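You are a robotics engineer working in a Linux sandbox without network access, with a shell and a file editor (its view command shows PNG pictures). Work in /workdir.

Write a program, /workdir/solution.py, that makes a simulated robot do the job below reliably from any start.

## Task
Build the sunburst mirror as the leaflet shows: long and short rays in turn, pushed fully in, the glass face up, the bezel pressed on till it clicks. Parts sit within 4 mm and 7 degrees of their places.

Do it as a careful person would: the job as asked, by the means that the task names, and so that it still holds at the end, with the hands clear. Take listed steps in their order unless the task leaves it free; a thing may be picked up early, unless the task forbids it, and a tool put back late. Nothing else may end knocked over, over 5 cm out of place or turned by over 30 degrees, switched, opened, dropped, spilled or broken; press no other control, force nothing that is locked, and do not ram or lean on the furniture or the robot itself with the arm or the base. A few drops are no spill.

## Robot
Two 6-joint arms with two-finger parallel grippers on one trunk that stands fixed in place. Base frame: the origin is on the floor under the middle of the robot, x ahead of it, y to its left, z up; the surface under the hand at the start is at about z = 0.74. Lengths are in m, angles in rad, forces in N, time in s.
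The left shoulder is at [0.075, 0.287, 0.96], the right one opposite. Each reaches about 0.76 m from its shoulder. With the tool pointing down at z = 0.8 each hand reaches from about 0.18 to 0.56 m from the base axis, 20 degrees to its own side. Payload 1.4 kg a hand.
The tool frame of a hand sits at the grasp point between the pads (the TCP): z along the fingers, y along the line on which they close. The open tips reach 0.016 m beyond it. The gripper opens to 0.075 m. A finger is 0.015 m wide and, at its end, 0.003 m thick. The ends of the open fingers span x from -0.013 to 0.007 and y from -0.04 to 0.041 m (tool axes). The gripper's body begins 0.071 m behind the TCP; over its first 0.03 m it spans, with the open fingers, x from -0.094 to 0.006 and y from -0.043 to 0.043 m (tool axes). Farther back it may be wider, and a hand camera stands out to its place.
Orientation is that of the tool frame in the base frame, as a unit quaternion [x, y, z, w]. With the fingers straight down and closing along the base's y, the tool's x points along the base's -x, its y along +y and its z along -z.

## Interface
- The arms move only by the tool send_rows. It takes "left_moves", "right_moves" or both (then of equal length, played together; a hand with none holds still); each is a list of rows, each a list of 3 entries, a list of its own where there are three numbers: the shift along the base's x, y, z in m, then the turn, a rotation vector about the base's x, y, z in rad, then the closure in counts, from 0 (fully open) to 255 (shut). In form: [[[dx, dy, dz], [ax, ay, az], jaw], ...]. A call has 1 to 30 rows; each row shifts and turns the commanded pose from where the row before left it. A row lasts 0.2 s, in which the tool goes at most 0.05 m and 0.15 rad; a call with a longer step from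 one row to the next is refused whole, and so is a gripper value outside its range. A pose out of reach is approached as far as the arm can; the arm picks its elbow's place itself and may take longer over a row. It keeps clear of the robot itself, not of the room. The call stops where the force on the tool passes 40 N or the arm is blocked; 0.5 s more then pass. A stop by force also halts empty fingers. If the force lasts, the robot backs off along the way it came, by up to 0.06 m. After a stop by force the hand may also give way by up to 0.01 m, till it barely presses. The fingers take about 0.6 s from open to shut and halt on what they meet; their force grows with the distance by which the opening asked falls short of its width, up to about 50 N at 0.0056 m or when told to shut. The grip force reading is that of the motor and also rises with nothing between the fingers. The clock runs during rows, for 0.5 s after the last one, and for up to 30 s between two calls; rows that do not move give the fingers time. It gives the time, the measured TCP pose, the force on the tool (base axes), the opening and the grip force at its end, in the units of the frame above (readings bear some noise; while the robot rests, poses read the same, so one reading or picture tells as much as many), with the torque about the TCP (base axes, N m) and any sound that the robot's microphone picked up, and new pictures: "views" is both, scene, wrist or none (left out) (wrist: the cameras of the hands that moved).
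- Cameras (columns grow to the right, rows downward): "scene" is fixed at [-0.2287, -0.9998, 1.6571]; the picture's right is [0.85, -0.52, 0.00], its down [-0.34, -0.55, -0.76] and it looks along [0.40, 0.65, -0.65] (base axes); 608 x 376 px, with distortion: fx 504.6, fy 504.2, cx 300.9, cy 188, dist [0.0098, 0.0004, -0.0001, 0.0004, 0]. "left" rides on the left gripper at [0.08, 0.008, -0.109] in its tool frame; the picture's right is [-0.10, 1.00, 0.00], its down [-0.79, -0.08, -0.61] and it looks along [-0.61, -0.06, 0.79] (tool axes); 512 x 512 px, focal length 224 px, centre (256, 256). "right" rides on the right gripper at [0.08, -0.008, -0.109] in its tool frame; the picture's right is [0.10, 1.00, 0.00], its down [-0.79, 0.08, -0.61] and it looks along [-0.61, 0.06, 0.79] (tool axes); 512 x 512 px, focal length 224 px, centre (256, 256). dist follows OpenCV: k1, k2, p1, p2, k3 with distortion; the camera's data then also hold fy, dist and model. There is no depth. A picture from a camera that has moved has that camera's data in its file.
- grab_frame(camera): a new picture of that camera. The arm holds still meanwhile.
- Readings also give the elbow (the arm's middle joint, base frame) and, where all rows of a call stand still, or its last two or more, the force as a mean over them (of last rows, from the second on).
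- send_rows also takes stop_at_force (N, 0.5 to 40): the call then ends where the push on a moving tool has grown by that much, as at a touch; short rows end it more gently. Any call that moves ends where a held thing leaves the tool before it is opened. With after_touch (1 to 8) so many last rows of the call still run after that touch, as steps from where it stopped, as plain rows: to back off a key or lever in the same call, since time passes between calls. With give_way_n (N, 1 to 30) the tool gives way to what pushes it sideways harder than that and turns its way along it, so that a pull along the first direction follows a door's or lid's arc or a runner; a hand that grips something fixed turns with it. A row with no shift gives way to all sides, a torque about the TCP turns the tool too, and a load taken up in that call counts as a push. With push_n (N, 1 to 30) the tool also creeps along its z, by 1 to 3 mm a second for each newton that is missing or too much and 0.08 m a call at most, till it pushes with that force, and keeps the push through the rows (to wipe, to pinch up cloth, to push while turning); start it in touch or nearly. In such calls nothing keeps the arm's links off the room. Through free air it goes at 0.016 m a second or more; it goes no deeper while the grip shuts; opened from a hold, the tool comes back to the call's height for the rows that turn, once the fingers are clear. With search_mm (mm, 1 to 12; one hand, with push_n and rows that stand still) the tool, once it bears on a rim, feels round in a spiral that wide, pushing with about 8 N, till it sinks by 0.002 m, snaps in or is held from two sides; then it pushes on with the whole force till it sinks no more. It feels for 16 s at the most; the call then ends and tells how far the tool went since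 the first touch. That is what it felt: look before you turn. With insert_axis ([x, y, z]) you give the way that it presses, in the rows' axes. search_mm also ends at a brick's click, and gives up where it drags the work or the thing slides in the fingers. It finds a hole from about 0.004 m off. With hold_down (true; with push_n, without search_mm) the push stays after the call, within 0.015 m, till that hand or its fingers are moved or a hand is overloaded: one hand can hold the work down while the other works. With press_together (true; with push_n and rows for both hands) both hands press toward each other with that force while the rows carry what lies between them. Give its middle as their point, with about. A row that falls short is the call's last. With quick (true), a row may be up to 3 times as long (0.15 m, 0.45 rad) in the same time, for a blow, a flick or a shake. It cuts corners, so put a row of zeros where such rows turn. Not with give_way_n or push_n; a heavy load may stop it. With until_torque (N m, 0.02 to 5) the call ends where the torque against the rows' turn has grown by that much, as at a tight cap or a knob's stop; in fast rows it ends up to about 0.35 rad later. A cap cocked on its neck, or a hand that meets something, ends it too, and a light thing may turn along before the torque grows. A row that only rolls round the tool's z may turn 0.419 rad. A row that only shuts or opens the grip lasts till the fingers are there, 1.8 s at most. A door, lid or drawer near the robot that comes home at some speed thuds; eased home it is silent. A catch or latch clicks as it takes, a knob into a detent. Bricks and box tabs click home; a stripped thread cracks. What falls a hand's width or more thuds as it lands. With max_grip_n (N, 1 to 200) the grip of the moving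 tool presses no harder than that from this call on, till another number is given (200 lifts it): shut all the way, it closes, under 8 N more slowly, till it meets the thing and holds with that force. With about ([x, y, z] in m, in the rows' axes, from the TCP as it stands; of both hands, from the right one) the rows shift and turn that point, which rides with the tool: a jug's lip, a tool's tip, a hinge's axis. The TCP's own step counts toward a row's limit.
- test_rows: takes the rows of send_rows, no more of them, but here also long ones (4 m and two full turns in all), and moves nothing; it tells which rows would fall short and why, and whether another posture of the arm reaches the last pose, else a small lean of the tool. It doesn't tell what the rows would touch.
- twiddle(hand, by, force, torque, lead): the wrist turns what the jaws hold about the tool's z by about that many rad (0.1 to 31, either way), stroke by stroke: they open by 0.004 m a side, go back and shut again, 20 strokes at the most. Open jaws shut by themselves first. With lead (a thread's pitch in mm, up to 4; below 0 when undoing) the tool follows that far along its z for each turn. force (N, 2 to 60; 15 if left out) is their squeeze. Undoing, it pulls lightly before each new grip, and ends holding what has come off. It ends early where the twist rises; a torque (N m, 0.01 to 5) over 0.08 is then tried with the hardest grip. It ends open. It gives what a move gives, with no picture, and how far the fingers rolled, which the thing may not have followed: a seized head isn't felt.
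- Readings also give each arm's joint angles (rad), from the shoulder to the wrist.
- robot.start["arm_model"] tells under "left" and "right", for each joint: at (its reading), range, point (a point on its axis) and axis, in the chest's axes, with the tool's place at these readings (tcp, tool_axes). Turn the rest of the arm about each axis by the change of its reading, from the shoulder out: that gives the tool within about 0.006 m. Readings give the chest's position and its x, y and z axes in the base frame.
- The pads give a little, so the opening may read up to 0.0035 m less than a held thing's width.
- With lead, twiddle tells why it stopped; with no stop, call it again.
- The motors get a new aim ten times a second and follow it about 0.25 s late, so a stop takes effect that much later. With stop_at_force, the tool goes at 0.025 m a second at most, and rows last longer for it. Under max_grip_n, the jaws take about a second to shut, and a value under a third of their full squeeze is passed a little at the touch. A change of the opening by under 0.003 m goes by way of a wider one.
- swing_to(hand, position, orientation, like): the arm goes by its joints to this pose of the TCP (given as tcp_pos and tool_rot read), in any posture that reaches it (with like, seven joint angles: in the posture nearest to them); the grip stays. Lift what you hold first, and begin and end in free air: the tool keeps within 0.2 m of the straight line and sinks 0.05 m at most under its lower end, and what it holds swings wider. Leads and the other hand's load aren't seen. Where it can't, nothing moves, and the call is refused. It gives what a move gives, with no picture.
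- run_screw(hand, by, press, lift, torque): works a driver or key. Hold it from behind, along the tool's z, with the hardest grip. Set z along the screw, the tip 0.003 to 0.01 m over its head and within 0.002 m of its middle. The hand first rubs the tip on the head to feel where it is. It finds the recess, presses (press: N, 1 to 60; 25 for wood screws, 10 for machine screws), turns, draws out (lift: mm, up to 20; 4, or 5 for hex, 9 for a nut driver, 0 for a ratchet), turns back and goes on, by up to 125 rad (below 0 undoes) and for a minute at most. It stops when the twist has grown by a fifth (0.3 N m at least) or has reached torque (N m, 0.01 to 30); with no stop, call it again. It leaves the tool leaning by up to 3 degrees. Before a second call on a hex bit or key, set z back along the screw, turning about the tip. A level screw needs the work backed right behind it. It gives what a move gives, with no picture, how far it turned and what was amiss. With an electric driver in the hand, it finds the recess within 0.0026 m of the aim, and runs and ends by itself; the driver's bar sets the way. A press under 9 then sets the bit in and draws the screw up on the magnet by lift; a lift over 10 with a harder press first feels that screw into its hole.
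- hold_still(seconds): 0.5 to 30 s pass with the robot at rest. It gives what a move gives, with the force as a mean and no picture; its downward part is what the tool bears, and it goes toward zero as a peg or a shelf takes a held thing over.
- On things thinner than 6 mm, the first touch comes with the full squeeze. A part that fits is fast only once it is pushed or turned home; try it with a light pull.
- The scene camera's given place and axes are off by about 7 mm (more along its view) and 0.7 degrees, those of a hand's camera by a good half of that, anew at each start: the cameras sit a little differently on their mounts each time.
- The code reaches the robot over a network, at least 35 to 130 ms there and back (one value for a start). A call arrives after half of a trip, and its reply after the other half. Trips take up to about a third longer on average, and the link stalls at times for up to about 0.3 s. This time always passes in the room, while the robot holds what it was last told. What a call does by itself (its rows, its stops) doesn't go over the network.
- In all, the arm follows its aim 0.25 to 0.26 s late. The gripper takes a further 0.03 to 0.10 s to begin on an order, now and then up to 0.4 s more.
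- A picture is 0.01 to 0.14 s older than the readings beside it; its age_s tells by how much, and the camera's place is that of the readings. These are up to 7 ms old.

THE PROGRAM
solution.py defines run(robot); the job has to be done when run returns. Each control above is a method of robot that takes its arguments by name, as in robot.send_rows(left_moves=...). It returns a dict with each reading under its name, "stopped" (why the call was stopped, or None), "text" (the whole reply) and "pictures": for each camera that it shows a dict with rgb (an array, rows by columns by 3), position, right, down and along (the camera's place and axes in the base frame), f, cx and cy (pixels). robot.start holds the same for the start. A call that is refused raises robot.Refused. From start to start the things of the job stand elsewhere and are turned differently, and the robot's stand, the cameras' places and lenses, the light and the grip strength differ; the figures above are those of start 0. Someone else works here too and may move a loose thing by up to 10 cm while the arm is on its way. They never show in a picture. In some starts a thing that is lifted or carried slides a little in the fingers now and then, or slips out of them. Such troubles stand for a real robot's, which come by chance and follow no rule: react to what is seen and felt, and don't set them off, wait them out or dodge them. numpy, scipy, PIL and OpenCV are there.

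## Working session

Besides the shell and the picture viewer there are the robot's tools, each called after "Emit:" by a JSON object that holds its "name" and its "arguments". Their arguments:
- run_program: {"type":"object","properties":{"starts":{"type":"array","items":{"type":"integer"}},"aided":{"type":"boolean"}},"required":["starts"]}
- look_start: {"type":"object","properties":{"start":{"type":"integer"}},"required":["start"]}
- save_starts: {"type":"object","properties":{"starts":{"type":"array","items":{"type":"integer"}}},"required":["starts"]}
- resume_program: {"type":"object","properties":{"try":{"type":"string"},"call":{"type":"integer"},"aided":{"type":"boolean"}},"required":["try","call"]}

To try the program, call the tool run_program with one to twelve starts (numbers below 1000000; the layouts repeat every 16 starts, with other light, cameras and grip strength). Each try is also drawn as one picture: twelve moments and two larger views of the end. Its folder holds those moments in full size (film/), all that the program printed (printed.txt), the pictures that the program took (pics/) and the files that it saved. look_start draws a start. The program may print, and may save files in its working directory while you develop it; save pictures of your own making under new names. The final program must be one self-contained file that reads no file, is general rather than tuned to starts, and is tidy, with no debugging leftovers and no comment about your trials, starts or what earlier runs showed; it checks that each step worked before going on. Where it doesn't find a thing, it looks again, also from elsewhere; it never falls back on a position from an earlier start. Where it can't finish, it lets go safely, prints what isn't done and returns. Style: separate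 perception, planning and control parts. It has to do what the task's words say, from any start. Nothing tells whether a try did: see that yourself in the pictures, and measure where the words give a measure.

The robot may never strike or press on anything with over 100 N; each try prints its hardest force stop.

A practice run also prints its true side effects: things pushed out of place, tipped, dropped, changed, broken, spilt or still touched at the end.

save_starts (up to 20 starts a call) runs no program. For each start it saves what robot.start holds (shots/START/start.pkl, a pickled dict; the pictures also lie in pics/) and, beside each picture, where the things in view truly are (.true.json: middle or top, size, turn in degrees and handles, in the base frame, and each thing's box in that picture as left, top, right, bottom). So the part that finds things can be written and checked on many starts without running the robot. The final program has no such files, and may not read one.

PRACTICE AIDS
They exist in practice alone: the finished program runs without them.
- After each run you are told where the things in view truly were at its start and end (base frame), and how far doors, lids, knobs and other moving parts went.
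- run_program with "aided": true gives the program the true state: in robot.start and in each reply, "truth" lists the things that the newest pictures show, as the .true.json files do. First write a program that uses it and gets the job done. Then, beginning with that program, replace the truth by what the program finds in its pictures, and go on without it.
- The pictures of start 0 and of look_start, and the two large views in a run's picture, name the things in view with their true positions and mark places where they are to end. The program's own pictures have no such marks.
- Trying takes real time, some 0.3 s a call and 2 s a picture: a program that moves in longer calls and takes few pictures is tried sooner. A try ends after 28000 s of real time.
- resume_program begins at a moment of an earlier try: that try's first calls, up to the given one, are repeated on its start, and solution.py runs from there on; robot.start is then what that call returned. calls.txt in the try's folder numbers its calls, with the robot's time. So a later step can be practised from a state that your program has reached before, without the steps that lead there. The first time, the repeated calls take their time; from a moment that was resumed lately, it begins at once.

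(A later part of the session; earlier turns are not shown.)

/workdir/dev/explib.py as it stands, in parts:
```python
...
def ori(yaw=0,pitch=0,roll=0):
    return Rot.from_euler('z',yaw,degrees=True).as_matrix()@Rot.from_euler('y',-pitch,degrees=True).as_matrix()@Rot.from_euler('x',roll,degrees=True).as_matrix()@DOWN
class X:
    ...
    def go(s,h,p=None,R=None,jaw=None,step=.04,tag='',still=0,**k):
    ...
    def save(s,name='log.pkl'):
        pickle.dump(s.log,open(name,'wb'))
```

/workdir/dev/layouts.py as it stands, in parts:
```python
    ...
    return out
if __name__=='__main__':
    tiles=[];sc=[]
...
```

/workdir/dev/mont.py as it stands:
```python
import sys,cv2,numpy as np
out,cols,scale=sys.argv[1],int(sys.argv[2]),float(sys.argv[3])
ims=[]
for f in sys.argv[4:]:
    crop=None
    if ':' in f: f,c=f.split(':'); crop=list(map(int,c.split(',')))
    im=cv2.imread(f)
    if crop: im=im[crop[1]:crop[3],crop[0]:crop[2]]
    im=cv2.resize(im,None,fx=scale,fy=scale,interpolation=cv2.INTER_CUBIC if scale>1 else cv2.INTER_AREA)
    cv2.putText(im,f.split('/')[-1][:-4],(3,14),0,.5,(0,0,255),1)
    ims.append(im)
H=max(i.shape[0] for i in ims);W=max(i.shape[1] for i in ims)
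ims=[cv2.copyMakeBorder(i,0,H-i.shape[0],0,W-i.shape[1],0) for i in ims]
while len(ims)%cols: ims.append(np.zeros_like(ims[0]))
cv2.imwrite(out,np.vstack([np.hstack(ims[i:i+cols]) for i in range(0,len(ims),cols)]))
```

```bash
cd /workdir && cat dev/explib.py dev/kin.py > solution.py; cat >> solution.py <<'E'
def run(robot):
    x=X(robot)
    V=dict(views='wrist',still=4)
    x.go('right',[.35,-.35,.95],ori())
    # low close views of the hub's side and of a ray
    x.go('left',[.36,.2,.9],ori(-25,30))
    x.go('left',[.385,.155,.82],ori(-25,58),tag='side',**V)
    x.go('left',[.39,.153,.81],ori(-25,60),tag='side',**V)
    x.go('left',[.36,.2,.9],ori(-25,30))
    for p,y,pi in [([.42,.16,.86],0,0),([.40,.12,.86],-60,0),([.36,.12,.86],-120,0),([.40,.2,.86],60,0),([.42,.16,.86],0,-20),([.38,.16,.86],0,20),
                   ([.5,.2,.86],0,0),([.5,.35,.86],0,0),([.40,.35,.86],0,0),([.28,.3,.86],-30,0),([.42,0,.86],-40,0),([.42,.16,.98],0,-20),([.42,.16,.86],0,0)]:
        x.go('left',p,ori(y,pi),tag='cal',**V)
    x.go('left',[.35,.35,.95],ori())
    for p,y,pi in [([.40,-.05,.86],30,0),([.40,-.03,.86],90,0),([.36,-.03,.86],140,0),([.40,-.1,.86],-50,0),([.42,-.1,.86],30,-20),([.38,-.05,.86],30,20),
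                   ([.5,-.2,.86],0,0),([.5,-.35,.86],0,0),([.40,-.35,.86],0,0),([.28,-.3,.86],30,0),([.42,-.16,.98],0,-20),([.40,-.05,.86],30,0)]:
        x.go('right',p,ori(y,pi),tag='cal',**V)
    # one hand seen by the other
    x.go('right',[.35,-.2,.95],ori(0,0))
    x.go('left',[.35,.15,1.04],ori(-90,80))
    x.go('right',[.35,-.05,.90],ori(0,0))
    x.go('left',tag='hand',**V)
    x.go('right',[.35,-.08,.90],ori(90,0),still=3)
    x.go('left',tag='hand',**V)
    x.go('right',jaw=200,still=3)
    x.go('left',tag='hand',**V)
    x.go('right',tag='own',**V)
    x.go('right',jaw=255,tag='own',**V)
    x.save()
E
```

```text
(no output)
```

Emit:
{"name": "run_program", "arguments": {"starts": [0], "aided": true}}

```text
start 0: the program ran to its end; ended at 89 s after 41 calls; force stops 0; side effects: none; picture: runs/005_start0/film.png
truly, at the start (base frame, m): mirror hub middle [0.374, 0.16, 0.752], turned -14.0 degrees; long gold ray middle [0.571, 0.092, 0.746], turned -98.0 degrees; short teal ray middle [0.444, 0.03, 0.746], turned 65.0 degrees; long gold ray middle [0.544, -0.121, 0.746], turned -114.0 degrees; short teal ray middle [0.46, -0.28, 0.746], turned -21.0 degrees; long gold ray middle [0.358, -0.133, 0.746], turned -138.0 degrees; short teal ray middle [0.471, -0.086, 0.746], turned 113.0 degrees; long gold ray middle [0.347, 0.318, 0.746], turned -159.0 degrees; short teal ray middle [0.334, -0.025, 0.746], turned 10.0 degrees; long gold ray middle [0.515, 0.107, 0.746], turned 71.0 degrees; short teal ray middle [0.299, -0.299, 0.746], turned 12.0 degrees; long gold ray middle [0.517, 0.325, 0.746], turned 172.0 degrees; short teal ray middle [0.461, -0.394, 0.746], turned -38.0 degrees; round mirror middle [0.427,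 0.41, 0.747], turned -8.0 degrees; gold bezel middle [0.331, -0.506, 0.752], turned -23.0 degrees; leaflet middle [0.678, -0.047, 0.887], turned -89.0 degrees
truly, at the end (base frame, m): mirror hub middle [0.375, 0.159, 0.752], turned -14.0 degrees; long gold ray middle [0.571, 0.092, 0.746], turned -98.0 degrees; short teal ray middle [0.444, 0.03, 0.746], turned 65.0 degrees; long gold ray middle [0.544, -0.121, 0.746], turned -114.0 degrees; short teal ray middle [0.46, -0.28, 0.746], turned -21.0 degrees; long gold ray middle [0.358, -0.133, 0.746], turned -138.0 degrees; short teal ray middle [0.471, -0.086, 0.746], turned 113.0 degrees; long gold ray middle [0.347, 0.318, 0.746], turned -159.0 degrees; short teal ray middle [0.334, -0.025, 0.746], turned 10.0 degrees; long gold ray middle [0.515, 0.107, 0.746], turned 71.0 degrees; short teal ray middle [0.299, -0.299, 0.746], turned 12.0 degrees; long gold ray middle [0.517, 0.325, 0.746], turned 172.0 degrees; short teal ray middle [0.461, -0.394, 0.746], turned -38.0 degrees; gold bezel middle [0.331, -0.506, 0.752], turned -23.0 degrees; leaflet middle [0.678, -0.047, 0.887], turned -89.0 degrees
truly, parts that move: brown mailer right inner wall turns from 90 (shut) to 0 (open) degrees: -0 at the start, -0 to -0 on the way, -0 at the end
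0.38 -0.05  0.86] err mm [-55.6  64.7  -3.4] deg [-52.2 -41.  118.2] F [1.2, 2.6, 0.6] T [-0.05, 0.06, 0.07] w 0.075 0.1 None
cal right t 59.9 cmd [ 0.5  -0.2   0.86] err mm [-53.9  58.3   2.5] deg [-24.7  -9.9 132.5] F [-3.3, -2.9, -0.1] T [-0.02, -0.1, 0.01] w 0.075 0.0 None
cal right t 61.1 cmd [ 0.5  -0.35  0.86] err mm [-57.  104.3  -3.7] deg [-22.6  -7.5 130.4] F [3.9, 1.6, -0.4] T [-0.05, 0.03, -0.01] w 0.075 0.1 None
cal right t 63.1 cmd [ 0.4  -0.35  0.86] err mm [-53.7 110.1  -0.5] deg [-22.2  -9.8 132.5] F [3.3, 0.8, 0.1] T [0.03, 0.07, 0.06] w 0.075 0.2 None
cal right t 65.3 cmd [ 0.28 -0.3   0.86] err mm [-52.7 112.6   7.1] deg [-15.9 -21.9 131.5] F [2.5, 0.9, 1.0] T [0.01, -0.03, 0.0] w 0.075 0.2 None
cal right t 67.9 cmd [ 0.42 -0.16  0.98] err mm [-56.6 107.1   5.6] deg [ 22.3  -9.6 133.2] F [-4.3, -3.5, -2.1] T [0.0, -0.06, 0.03] w 0.075 0.0 None
cal right t 70.3 cmd [ 0.4  -0.05  0.86] err mm [-57.6 110.5  11.5] deg [-14.3 -20.8 131.2] F [-0.3, 0.2, 0.7] T [-0.03, 0.07, 0.02] w 0.075 0.0 None
 right t 71.8 cmd [ 0.35 -0.2   0.95] err mm [-52.5 121.7  -0.7] deg [-22.8 -12.2 134. ] F [1.4, 2.9, 1.6] T [0.09, 0.06, 0.08] w 0.075 0.1 None
 left t 75.4 cmd [0.35 0.15 1.04] err mm [ -2.6 -93.2 -88.7] deg [-10.6 -20.2   2.2] F [-1.3, 0.4, 2.2] T [0.06, 0.01, 0.07] w 0.075 0.1 None
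 right t 76.8 cmd [ 0.35 -0.05  0.9 ] err mm [-58.9  71.8   7. ] deg [-25.5  -2.9 130.5] F [-1.7, -7.7, 0.5] T [0.41, -0.14, 0.2] w 0.0744 0.1 None
hand left t 78.4 cmd [0.35 0.15 1.04] err mm [  4.7 -86.9 -88.9] deg [-10.7 -20.8   3.9] F [1.2, 6.5, -1.0] T [-0.02, -0.05, -0.3] w 0.0746 0.1 None
 right t 80.4 cmd [ 0.35 -0.08  0.9 ] err mm [-57.3 119.1  -5.8] deg [ -1.2 -20.6  88. ] F [1.2, 4.6, 0.2] T [-0.1, -0.02, -0.02] w 0.075 0.0 None
hand left t 81.9 cmd [0.35 0.15 1.04] err mm [ -4.5 -95.  -85.9] deg [-11.5 -21.1   1.2] F [-1.8, 1.7, 1.3] T [0.04, 0.01, 0.03] w 0.075 0.0 None
 right t 83.7 cmd [ 0.35 -0.08  0.9 ] err mm [-57.8 120.8  -5.9] deg [ -0.9 -21.   89. ] F [1.1, 3.5, 0.3] T [-0.07, 0.01, -0.05] w 0.0167 0.1 None
hand left t 85.3 cmd [0.35 0.15 1.04] err mm [ -4.4 -95.2 -85.7] deg [-11.5 -21.2   1.3] F [-2.4, 0.4, 0.5] T [0.01, 0.0, 0.05] w 0.075 0.1 None
own right t 86.9 cmd [ 0.35 -0.08  0.9 ] err mm [-57.8 120.5  -6. ] deg [ -0.9 -21.   89. ] F [0.5, 4.1, -0.1] T [-0.08, -0.01, -0.02] w 0.0167 0.0 None
own right t 88.7 cmd [ 0.35 -0.08  0.9 ] err mm [-57.6 120.5  -6.1] deg [ -0.9 -21.   89. ] F [0.9, 2.5, -0.1] T [-0.06, -0.02, -0.05] w 0.0 39.0 None
```

```bash
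cd /workdir; R=$(ls -d runs/* | tail -1); F=($(ls $R/pics/*.png | grep -v 000_)); n=${#F[@]}; python3 dev/mont.py dev/m.jpg 3 1.25 ${F[1]} ${F[@]:n-5:5}
```

```text
(no output)
```

View /workdir/dev/m.jpg

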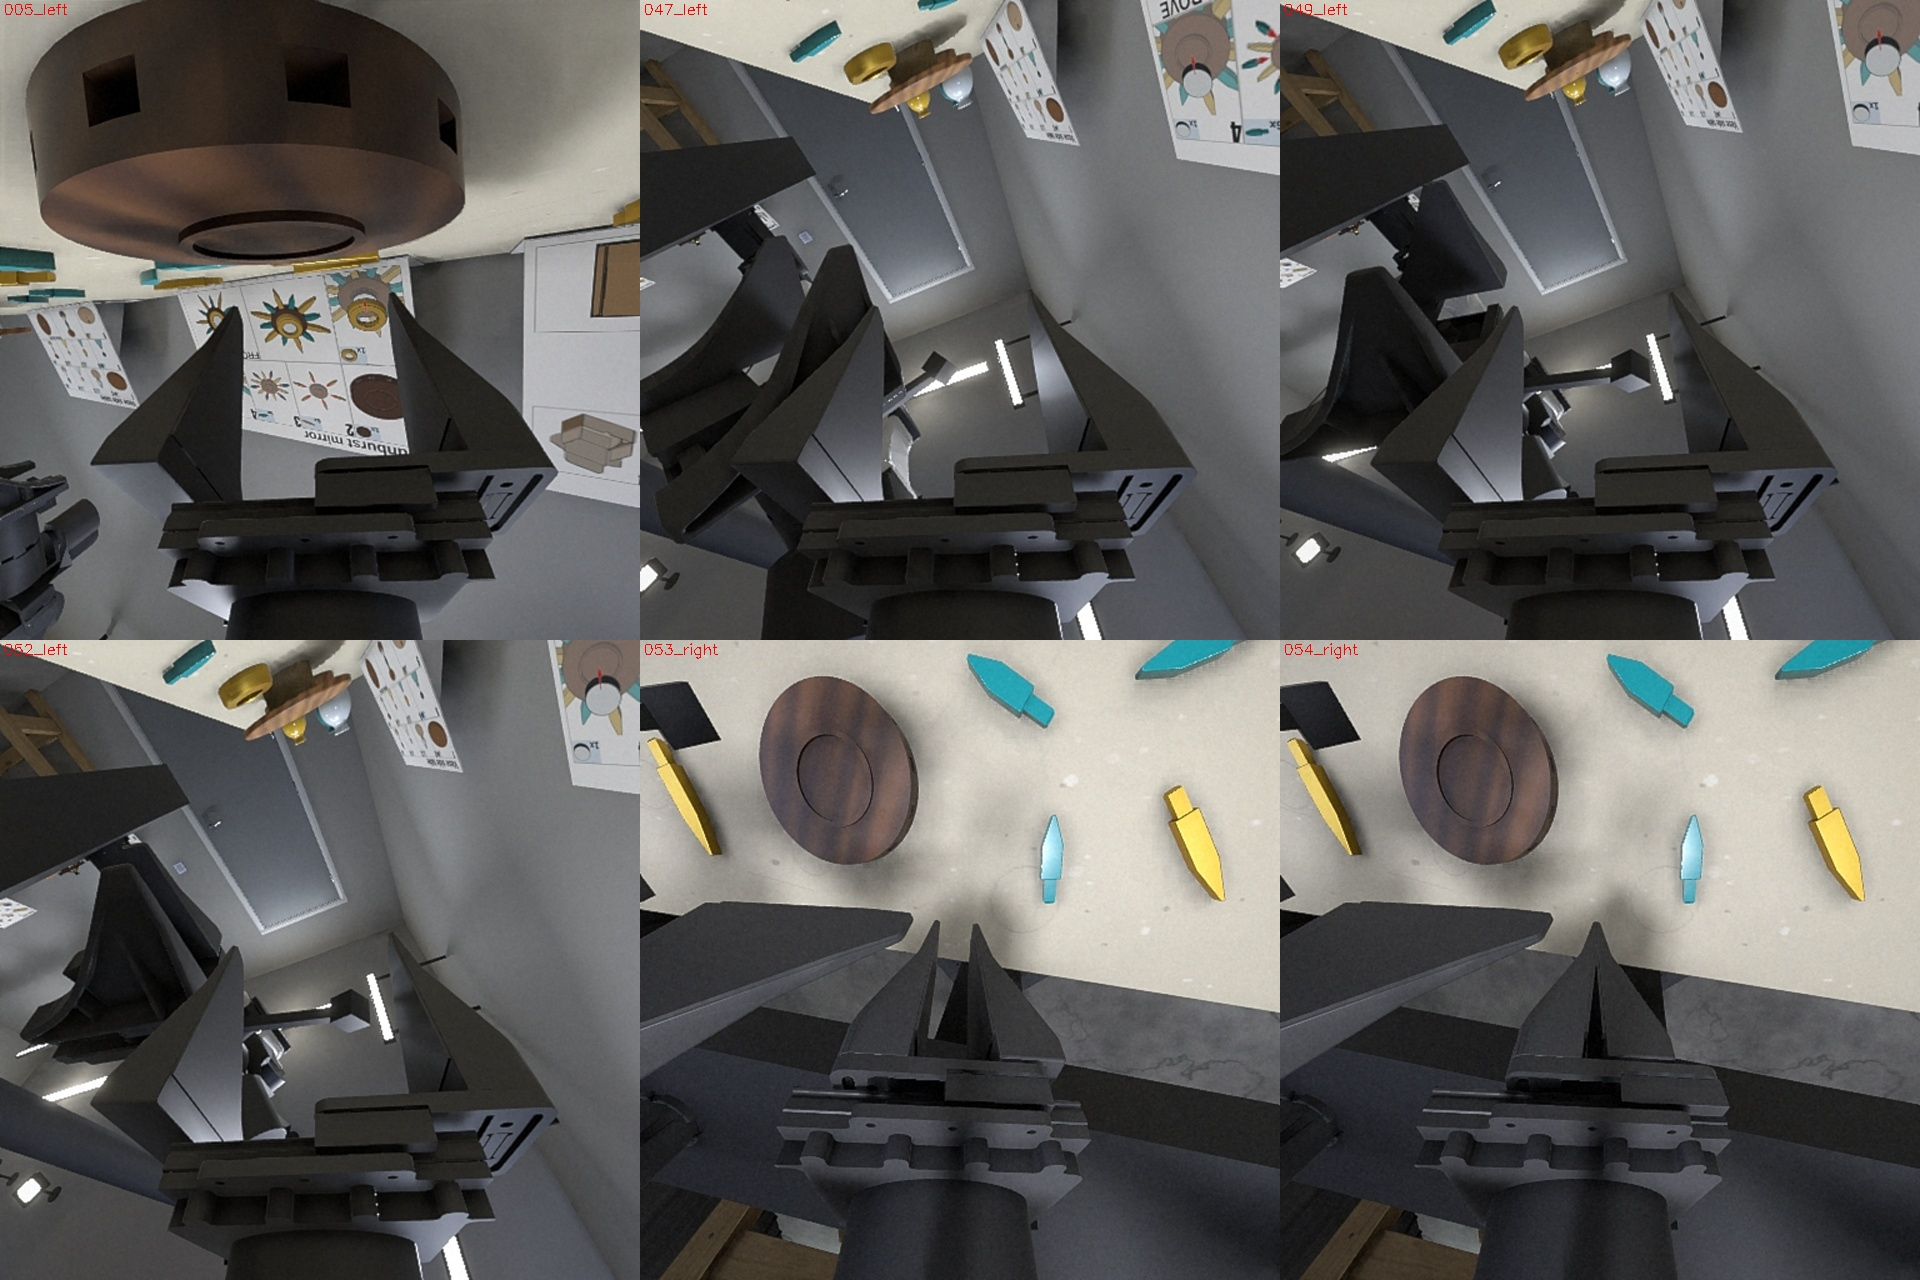

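```bash
cd /workdir && cat > dev/a3.py <<'E'
import pickle,sys,numpy as np
sys.path.insert(0,'/workdir/dev')
from kin import *
np.set_printoptions(suppress=True,linewidth=200,precision=3)
L=pickle.load(open(sys.argv[1],'rb'))
base=set(L[0][2].keys())
for tag,c,r in L[:26]:
    ex={k:v for k,v in r.items() if k not in base and 'allow' not in k}
    o=[]
    for h,p in r['pictures'].items():
        if h=='scene':continue
        C=np.array([p['right'],p['down'],p['along']]);R=Rot.from_quat(r[h+'_tool_rot']).as_matrix()
        o+=[h,(C@(r[h+'_tcp_pos']-p['position'])*1e3).round(1),Rot.from_matrix(C@R).as_rotvec(),r[h+'_joint angles'],((r[h+'_tcp_pos']-c[h][0])*1e3).round()]
    print(tag,r['time_s'],r['stopped'],ex,*o)
E
python3 dev/a3.py runs/005_start0/log.pkl
```

```text
start 0.0 None {} right [  1.2  -3.  135.8] [ 0.535  0.484 -1.416] [0.456, 0.141, 0.0, 1.499, 1.499, 1.555, 0.445] [0. 0. 0.] left [ -0.2  -4.6 136. ] [ 0.497  0.548 -1.603] [0.696, 0.148, 0.0, 1.562, 1.429, 1.573, 0.688] [0. 0. 0.]
 1.8 None {}
 3.4 None {}
side 5.5 None {'left_mean force': [0.83, 0.7, 1.63], 'right_mean force': [-2.24, 0.58, -0.32]} left [ -0.6  -3.9 135.3] [ 0.497  0.55  -1.601] [0.407, 0.215, 0.0, 2.749, -0.833, 1.539, -0.023] [ 3. -1.  3.]
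side 7.1 None {'left_mean force': [0.81, 0.27, 2.27], 'right_mean force': [-1.87, 0.41, -0.34]} left [ -0.7  -4.  134.9] [ 0.494  0.548 -1.602] [0.407, 0.312, 0.0, 2.761, -0.983, 1.541, -0.024] [ 3. -1.  3.]
 8.5 None {}
cal 10.9 None {'left_mean force': [-4.74, 1.87, -0.53], 'right_mean force': [-2.08, 0.64, -0.49]} left [ -0.1  -4.7 135.5] [ 0.497  0.548 -1.602] [0.332, 0.649, 0.0, 1.424, 1.051, 1.562, 0.325] [-1. -1.  4.]
cal 13.9 None {'left_mean force': [1.82, -1.19, 0.66], 'right_mean force': [-2.01, 0.47, -0.53]} left [ -1.2  -3.8 136.3] [ 0.496  0.548 -1.603] [0.538, 0.656, 0.0, 1.417, 1.056, 1.56, -0.496] [ 4. -3.  3.]
cal 16.9 None {'left_mean force': [3.67, -2.16, -0.42], 'right_mean force': [-1.83, 0.22, -0.37]} left [ -0.3  -3.1 136.8] [ 0.497  0.549 -1.603] [0.658, 0.426, 0.0, 1.817, 0.922, 1.56, -1.419] [-1.  2. -6.]
cal 22.8 None {'left_mean force': [4.23, -0.95, -0.28], 'right_mean force': [-2.01, 0.3, -0.33]} left [  0.6  -4.4 135.8] [ 0.497  0.547 -1.604] [0.175, 0.469, 0.0, 1.756, 0.939, 1.564, 1.206] [-3. -2. -6.]
cal 25.0 None {'left hand out of reach, approached as far as the arm can': 'row 8 (row 8: joint 4 at its end (1 is at the shoulder); short by 0.004 m and 0.07 rad)'} left [ -0.4  -4.5 135.9] [ 0.499  0.547 -1.603] [0.281, 0.981, 0.0, 0.935, 1.456, 1.484, 0.36] [12.  1. -2.]
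cal 27.4 None {'left_mean force': [3.28, -0.96, -0.4], 'right_mean force': [-1.77, 0.69, -0.18]} left [ -0.3  -4.3 135.4] [ 0.495  0.548 -1.602] [0.41, 0.241, 0.0, 2.061, 0.513, 1.693, 0.45] [-2.  3. -4.]
cal 29.6 None {'left_mean force': [-5.86, 0.97, -0.88], 'right_mean force': [-1.81, 0.28, -0.42]} left [ -0.3  -4.7 135.8] [ 0.498  0.548 -1.604] [0.192, 0.92, 0.0, 0.951, 1.234, 1.574, 0.267] [-2.  3.  3.]
cal 31.8 None {'left_mean force': [-0.79, 0.27, -1.6], 'right_mean force': [-1.83, 0.63, -0.41]} left [ -0.3  -4.5 135.8] [ 0.497  0.549 -1.603] [-0.124, 0.92, 0.0, 1.012, 1.222, 1.567, -0.045] [-10.   5. -11.]
cal 33.8 None {'left_mean force': [4.06, -0.1, -0.28], 'right_mean force': [-1.43, 0.22, -0.36]} left [ -0.5  -4.4 135.9] [ 0.497  0.546 -1.603] [-0.15, 0.522, 0.0, 1.676, 0.949, 1.567, -0.079] [-4.  3. -6.]
cal 36.0 None {'left_mean force': [2.58, 0.22, 0.2], 'right_mean force': [-1.61, 0.59, -0.39]} left [ -0.8  -4.3 136. ] [ 0.495  0.547 -1.603] [0.04, 0.068, 0.0, 2.262, 0.812, 1.56, -0.401] [-3.  7. -2.]
cal 39.2 None {'left_mean force': [-4.94, 4.2, -0.88], 'right_mean force': [-1.79, 0.39, -0.41]} left [ -0.8  -4.1 136.1] [ 0.495  0.547 -1.603] [0.684, 1.052, 0.0, 0.707, 1.347, 1.552, 0.044] [-2.  2.  2.]
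cal 40.3 None {'left hand out of reach, approached as far as the arm can': 'row 3 (row 3: joint 4 at its end (1 is at the shoulder); short by 0.033 m and 0.14 rad)'} left [ -0.4  -4.6 136. ] [ 0.497  0.548 -1.602] [0.56, 1.035, 0.0, 0.686, 1.447, 1.538, 0.15] [  13. -109. -101.]
cal 42.3 None {'left_mean force': [2.36, -2.61, 2.46], 'right_mean force': [-1.67, 0.2, -0.13]} left [ -0.6  -4.5 135.7] [ 0.497  0.549 -1.602] [0.63, 0.78, 0.0, 1.559, 0.661, 1.719, 0.215] [-16. -92. -83.]
 44.1 None {}
cal 47.1 None {'left_mean force': [2.39, -1.11, -0.14], 'right_mean force': [-5.16, -3.46, -1.08]} right [  0.8  -2.3 135.9] [ 0.533  0.485 -1.417] [0.628, 0.812, 0.0, 1.147, 1.166, 1.557, 0.089] [-3.  2.  4.]
cal 50.1 None {'left_mean force': [2.52, -0.88, -0.09], 'right_mean force': [2.73, 2.37, 0.91]} right [ -0.   -2.5 136.1] [ 0.533  0.484 -1.415] [0.74, 0.829, 0.0, 1.127, 1.185, 1.557, -0.812] [0. 1. 1.]
cal 52.9 None {'left_mean force': [2.32, -1.05, -0.17], 'right_mean force': [3.66, 4.05, -0.29]} right [ -0.6  -2.9 135.7] [ 0.533  0.485 -1.417] [0.838, 0.595, 0.0, 1.562, 1.011, 1.555, -1.588] [-2. -1. -8.]
cal 54.3 None {'right hand out of reach, approached as far as the arm can': 'row 4 (row 4: joint 6 at its end (1 is at the shoulder); short by 0.005 m and 0.122 rad)'} right [ -0.9  -2.9 135.1] [ 0.532  0.485 -1.416] [0.808, 0.52, 0.0, 1.681, 0.97, 1.557, -2.03] [-39.  61.  -8.]
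cal 55.0 None {'right hand out of reach, approached as far as the arm can': 'row 1 (row 1: joint 6 at its end (1 is at the shoulder); short by 0.002 m and 0.122 rad)'} right [ -1.   -2.9 135.2] [ 0.532  0.485 -1.416] [0.808, 0.52, 0.0, 1.682, 0.967, 1.557, -2.039] [-59.  62.  -8.]
cal 57.5 None {'left_mean force': [2.23, -0.86, -0.29], 'right_mean force': [1.37, 2.13, -0.51]} right [ -0.8  -3.6 135.7] [ 0.532  0.483 -1.417] [1.107, 0.29, 0.0, 2.335, -0.07, 1.913, -1.878] [-56.  65.  -3.]
```

```bash
cd /workdir && P=runs/003_start0/pics; Q=runs/005_start0/pics; python3 dev/mont.py dev/m.jpg 3 5 $P/014_right.png:200,100,325,225 $P/026_left.png:20,0,145,125 $P/027_left.png:50,100,175,225 $Q/053_right.png:190,180,315,305 $Q/053_right.png:240,0,365,125 $Q/005_left.png:190,20,315,145
```

```text
(no output)
```

View /workdir/dev/m.jpg

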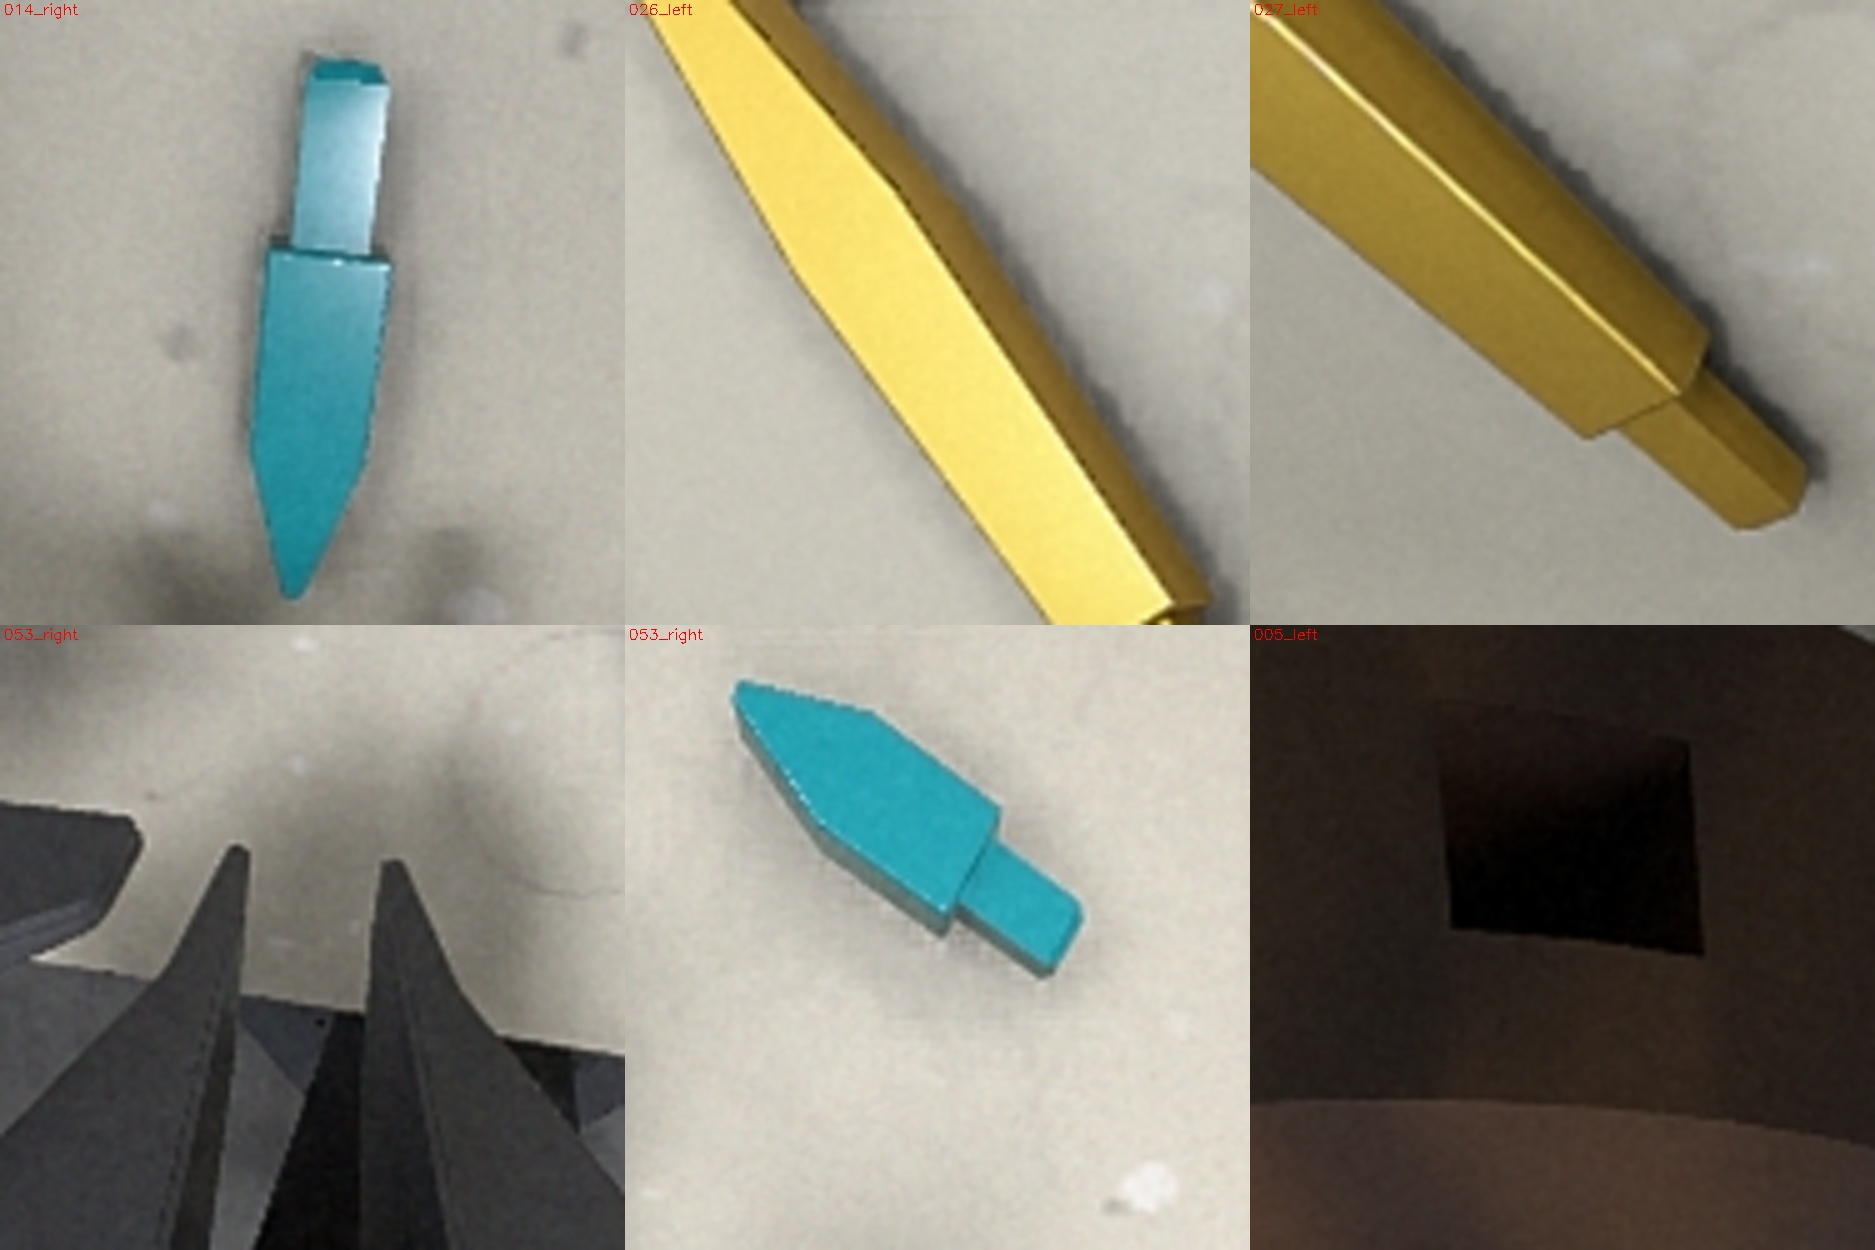

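```bash
cd /workdir && cat > dev/vis0.py <<'E'
import numpy as np, cv2
from scipy.spatial.transform import Rotation as Rot
from scipy import ndimage
from scipy.optimize import least_squares
def T(R=None,p=None):
    M=np.eye(4)
    if R is not None:M[:3,:3]=R
    if p is not None:M[:3,3]=p
    return M
def ex(v): return T(Rot.from_rotvec(v[3:]).as_matrix(),v[:3])
def ap(M,P): return P@M[:3,:3].T+M[:3,3]
def flat(x,y,z,a): return ex(np.array([x,y,z,0,0,a]))
def campose(p): return T(Rot.from_matrix(np.array([p['right'],p['down'],p['along']]).T).as_matrix(),p['position'])
F=224.5;C=255.5
def proj(P,f=None,c=None): return P[...,:2]/np.maximum(P[...,2:],1e-3)*(f or F)+(C if c is None else c)
def feats(rgb):
    a=rgb.astype(np.float32);r,g,b=a[...,0],a[...,1],a[...,2];s=a.max(2)+15
    return dict(teal=(np.minimum(g,b)-r)/s,gold=(g-b-np.maximum(0,r-g*1.35)-np.maximum(0,g-r))/s,hub=-np.sqrt(g/255))
def ray_solids(L,w0=.008,w1=.0085,xw=.55,wt=.0015,tw=.005,th=.004,tl=.019,h=.006):
    b=[(x,s*w,t*h) for x,w in((0,w0),(xw*L,w1),(L,wt)) for s in(1,-1) for t in(1,-1)]
    n=[(x,s*(tw-c),t*(th-c)) for x,c in((0,0),(-tl+.0015,0),(-tl,.001)) for s in(1,-1) for t in(1,-1)]
    return [np.array(b),np.array(n)]
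def cyl(r,z0,z1,n=90):
    a=np.arange(n)*2*np.pi/n
    return [np.vstack([np.c_[r*np.cos(a),r*np.sin(a),np.full(n,z)] for z in(z0,z1)])]
def outline(solids,M,step=2.5):
    uv=[proj(ap(M,s)) for s in solids];H=[cv2.convexHull(u.astype(np.float32),returnPoints=False)[:,0] for u in uv]
    out=[];off=0
    for k,(u,h) in enumerate(zip(uv,H)):
        cen=u[h].mean(0)
        for i,j in zip(h,np.roll(h,-1)):
            d=u[j]-u[i];l=np.hypot(*d)
            n=int(l/step+.5)
            if n==0 or l>600:continue
            nn=np.array([d[1],-d[0]])/l
            if nn@(u[i]-cen)<0:nn=-nn
            for t in (np.arange(n)+.5)/n:
                q=u[i]+t*d
                if q.min()<6 or q.max()>505:continue
                if any(cv2.pointPolygonTest(uv[m][H[m]].astype(np.float32),tuple(map(float,q)),True)>-1.5 for m in range(len(uv)) if m!=k):continue
                out.append((off+i,off+j,t,*q,*nn))
        off+=len(u)
    return np.array(out).reshape(-1,7)
def edges(img,uv,n,R=4,minc=.1):
    s=np.arange(-R-2,R+2.01,.5)
    P=uv[:,None]+n[:,None]*s[None,:,None]
    v=ndimage.map_coordinates(img,[P[...,1],P[...,0]],order=1,mode='nearest')
    g=v[:,:-2]-v[:,2:];ss=s[1:-1]
    k=np.argmax(g[:,3:-3],1)+3;idx=k[:,None]+np.arange(-3,4)
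    w=np.maximum(np.take_along_axis(g,idx,1),0);c=w.sum(1)/2
    w=np.maximum(w-.2*w.max(1,keepdims=True),0)
    d=(w*ss[idx]).sum(1)/(w.sum(1)+1e-9)
    return d,c>minc
E
cat > dev/cal0.py <<'E'
import pickle,sys
sys.path.insert(0,'/workdir/dev')
from vis0 import *
np.set_printoptions(suppress=True,linewidth=200,precision=2)
def objs(truth):
    O=[]
    for t in truth:
        x,y,z=t['centre'];a=np.radians(t['yaw'])
        if 'ray' in t['name']:
            L=t['size'][0]-.019
            O.append(('gold' if 'gold' in t['name'] else 'teal',ray_solids(L),flat(x,y,.746,a)@T(p=[.019-t['size'][0]/2,0,0])))
        elif 'hub' in t['name']:O.append(('hub',cyl(.064,0,.022),flat(x,y,.74,a)))
    return O
def locate(p,O):
    Tc=campose(p);ft=feats(p['rgb'])
    dark=ndimage.binary_dilation((p['rgb'].max(2)<90)&(p['rgb'][...,0].astype(int)-p['rgb'][...,2]<6)&(ft['teal']<.1),iterations=4)
    blobs={}
    for k,th in(('gold',.3),('teal',.15)):
        n,l,st,ce=cv2.connectedComponentsWithStats((ft[k]>th).astype(np.uint8));blobs[k]=ce[1:][st[1:,4]>60]
    A=[];B=[]
    for k,S,M in O:
        if k=='hub' or not len(blobs[k]):continue
        c=ap(M,np.array([S[0][:,0].max()*.3,0,0]));pc=ap(np.linalg.inv(Tc),c);u=proj(pc)
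        d=np.linalg.norm(blobs[k]-u,axis=1)
        if d.min()<30:A.append(c);B.append(blobs[k][d.argmin()])
    if len(A)>1:
        A=np.array(A);B=np.array(B)
        v=least_squares(lambda v:np.r_[(proj(ap(np.linalg.inv(Tc@ex(v)),A))-B).ravel()/2,v[:3]/.006,v[3:]/.06],np.zeros(6),loss='soft_l1').x;Tc=Tc@ex(v)
    for R in(14,8,4,2,2):
        obs=[]
        for i,(k,S,M) in enumerate(O):
            Mc=np.linalg.inv(Tc)@M
            if ap(Mc,np.vstack(S))[:,2].min()<.02 or np.linalg.norm(Mc[:3,3])>.45:continue
            o=outline(S,Mc)
            if not len(o):continue
            d,ok=edges(ft[k],o[:,3:5],o[:,5:7],R);ok&=~dark[o[:,4].astype(int),o[:,3].astype(int)]
            o[:,3:5]+=o[:,5:7]*d[:,None]
            if ok.sum()>8:obs.append((i,o[ok]))
        if not obs:return None
        P=np.vstack([ap(O[i][2],np.vstack(O[i][1])[o[:,0].astype(int)]*(1-o[:,2:3])+np.vstack(O[i][1])[o[:,1].astype(int)]*o[:,2:3]) for i,o in obs]);o=np.vstack([o for i,o in obs])
        s=least_squares(lambda v:np.r_[((proj(ap(np.linalg.inv(Tc@ex(v)),P))-o[:,3:5])*o[:,5:7]).sum(1),v*20],np.zeros(6),loss='cauchy',f_scale=R/4);Tc=Tc@ex(s.x)
    return Tc,obs,np.median(abs(s.fun))
if __name__=='__main__':
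    V=[]
    for f in sys.argv[2:]:
        L=pickle.load(open(f,'rb'));O=objs(L[0][2]['truth'])
        for tag,c,r in L:
            if tag not in('cal','side','own','start','gold','hub'):continue
            for h,p in r['pictures'].items():
                if h=='scene':continue
                res=locate(p,O)
                if res is None:continue
                Tc,obs,e=res;T0=campose(p)
                tcp=ap(Tc@np.linalg.inv(T0),np.array(r[h+'_tcp_pos']))-r[h+'_tcp_pos']
                print(tag,h[0],len(obs),'e %.2f'%e,'cam',(Tc-T0)[:3,3]*1e3,'tcp',tcp*1e3,'rot',np.degrees(Rot.from_matrix(Tc[:3,:3]@T0[:3,:3].T).as_rotvec()),np.array(r[h+'_joint angles']))
                V.append(dict(tag=tag,h=h,Tc=Tc,obs=obs,e=e,r=r,c=c))
    pickle.dump((O,V,L[0][2]),open(sys.argv[1],'wb'))
E
python3 dev/cal0.py dev/cal0.pkl runs/005_start0/log.pkl
```

```text
start r 3 e 0.15 cam [-12.46   7.57  -0.78] tcp [-11.06   3.67  -0.09] rot [-1.37 -0.65 -0.93] [0.46 0.14 0.   1.5  1.5  1.55 0.45]
start l 2 e 0.10 cam [-1.33 10.2  -8.21] tcp [ -5.35  15.35 -11.28] rot [2.18 2.1  0.66] [0.7  0.15 0.   1.56 1.43 1.57 0.69]
side l 9 e 0.25 cam [  9.65   7.59 -11.7 ] tcp [ 10.04   7.67 -21.7 ] rot [1.31 4.11 0.08] [ 0.41  0.21  0.    2.75 -0.83  1.54 -0.02]
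side l 9 e 0.24 cam [ 10.     7.52 -11.7 ] tcp [ 10.72   7.43 -21.47] rot [1.33 4.02 0.06] [ 0.41  0.31  0.    2.76 -0.98  1.54 -0.02]
cal l 9 e 0.22 cam [ 5.    7.73 -4.32] tcp [-1.89 10.53 -9.29] rot [0.83 3.62 0.89] [0.33 0.65 0.   1.42 1.05 1.56 0.33]
cal l 7 e 0.17 cam [ 6.42  9.01 -6.17] tcp [  1.79  13.61 -10.5 ] rot [2.08 3.07 1.04] [ 0.54  0.66  0.    1.42  1.06  1.56 -0.5 ]
cal l 7 e 0.30 cam [  7.37   8.62 -12.17] tcp [  3.86  12.49 -12.8 ] rot [2.58 2.53 1.19] [ 0.66  0.43  0.    1.82  0.92  1.56 -1.42]
cal l 6 e 0.23 cam [ 2.16  3.44 -7.54] tcp [ -6.22   3.46 -10.52] rot [-0.28  3.79  0.83] [0.17 0.47 0.   1.76 0.94 1.56 1.21]
cal l 9 e 0.32 cam [ 2.98  4.11 -2.61] tcp [-4.43  9.17 -5.38] rot [1.5  3.34 2.1 ] [0.28 0.98 0.   0.94 1.46 1.48 0.36]
cal l 8 e 0.21 cam [ 4.16  8.93 -7.83] tcp [ -1.02  11.8  -15.07] rot [1.11 3.75 0.69] [0.41 0.24 0.   2.06 0.51 1.69 0.45]
cal l 7 e 0.43 cam [ 3.26  5.89 -4.55] tcp [-3.71  7.61 -9.65] rot [0.32 3.65 0.79] [0.19 0.92 0.   0.95 1.23 1.57 0.27]
cal l 5 e 0.33 cam [ 4.4   2.94 -3.85] tcp [-3.55  2.98 -9.03] rot [-0.56  4.02  0.9 ] [-0.12  0.92  0.    1.01  1.22  1.57 -0.04]
cal l 5 e 0.21 cam [ 3.49  1.1  -4.64] tcp [-3.66  0.08 -9.38] rot [-0.91  3.65  0.59] [-0.15  0.52  0.    1.68  0.95  1.57 -0.08]
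cal l 3 e 0.20 cam [-4.12 -6.56  0.4 ] tcp [-7.64  0.95 -4.31] rot [2.75 2.44 1.83] [ 0.04  0.07  0.    2.26  0.81  1.56 -0.4 ]
cal l 9 e 0.44 cam [ 6.03  9.9  -6.  ] tcp [  1.32  15.98 -11.56] rot [2.76 2.85 0.77] [0.68 1.05 0.   0.71 1.35 1.55 0.04]
cal l 8 e 0.41 cam [ 5.78 11.07 -8.94] tcp [ -0.04  16.87 -14.  ] rot [2.52 3.13 0.69] [0.56 1.03 0.   0.69 1.45 1.54 0.15]
cal l 7 e 0.20 cam [ 6.72 11.74 -5.26] tcp [  0.72  17.33 -12.36] rot [2.33 3.81 1.03] [0.63 0.78 0.   1.56 0.66 1.72 0.21]
cal r 8 e 0.30 cam [5.06 3.09 4.14] tcp [ 2.04 -0.27  0.84] rot [-1.46  1.83 -0.53] [0.63 0.81 0.   1.15 1.17 1.56 0.09]
cal r 7 e 0.39 cam [ 1.   -2.71  0.92] tcp [-0.54 -6.16 -1.51] rot [-1.87  1.47 -0.91] [ 0.74  0.83  0.    1.13  1.19  1.56 -0.81]
cal r 5 e 0.30 cam [ 3.1  -6.74 -3.41] tcp [ 0.87 -9.68 -3.19] rot [-2.12  1.54 -0.85] [ 0.84  0.59  0.    1.56  1.01  1.55 -1.59]
cal r 6 e 0.29 cam [ 0.51 -8.2  -4.56] tcp [-1.48 -9.99 -3.27] rot [-1.98  1.27 -1.29] [ 0.81  0.52  0.    1.68  0.97  1.56 -2.03]
cal r 6 e 0.26 cam [ 2.11 -6.31 -4.47] tcp [-0.3  -9.16 -2.96] rot [-2.04  1.39 -0.63] [ 0.81  0.52  0.    1.68  0.97  1.56 -2.04]
cal r 8 e 0.34 cam [ 7.21 -2.51 -8.65] tcp [  5.39  -9.08 -11.24] rot [-3.05  1.02 -0.44] [ 1.11  0.29  0.    2.33 -0.07  1.91 -1.88]
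cal r 8 e 0.30 cam [ 2.72 -3.61 -4.8 ] tcp [-0.63 -6.12 -5.3 ] rot [-1.26  1.82 -0.68] [ 0.57  0.37  0.    1.98  0.48  1.77 -1.81]
cal r 6 e 0.30 cam [ 0.83 -2.9  -6.68] tcp [-3.4  -3.4  -6.11] rot [-0.5   2.58 -1.49] [ 0.3   0.25  0.    2.16  0.43  1.7  -2.02]
cal r 7 e 0.41 cam [-0.52 -1.6  -4.69] tcp [-2.93 -3.56 -5.08] rot [-1.05  1.43 -0.7 ] [ 0.42 -0.1   0.    2.52  0.41  1.7  -1.94]
cal r 4 e 0.25 cam [ 4.74 -7.83 -6.91] tcp [  2.65 -10.53  -7.01] rot [-1.44  1.14 -0.55] [ 0.9  -0.65  0.    2.82  0.62  1.7  -1.97]
cal r 7 e 0.33 cam [ 1.35 -4.59 -1.27] tcp [-0.79 -7.31 -1.32] rot [-1.7   1.34 -0.51] [ 0.8   0.46  0.    1.23  1.44  1.59 -1.55]
cal r 8 e 0.35 cam [ 4.23 -3.84 -5.9 ] tcp [ 3.09 -9.76 -7.21] rot [-3.06  0.78 -0.85] [ 1.06  0.48  0.    1.76  0.59  1.74 -1.81]
own r 6 e 0.22 cam [ 3.28 -2.65 -8.05] tcp [ 2.19 -9.14 -8.45] rot [-3.19  0.57 -0.47] [ 1.11  0.26  0.    1.97  0.6   1.69 -2.04]
own r 6 e 0.22 cam [ 2.99 -2.67 -7.97] tcp [ 2.06 -9.11 -8.44] rot [-3.18  0.5  -0.49] [ 1.11  0.26  0.    1.97  0.6   1.69 -2.04]
```

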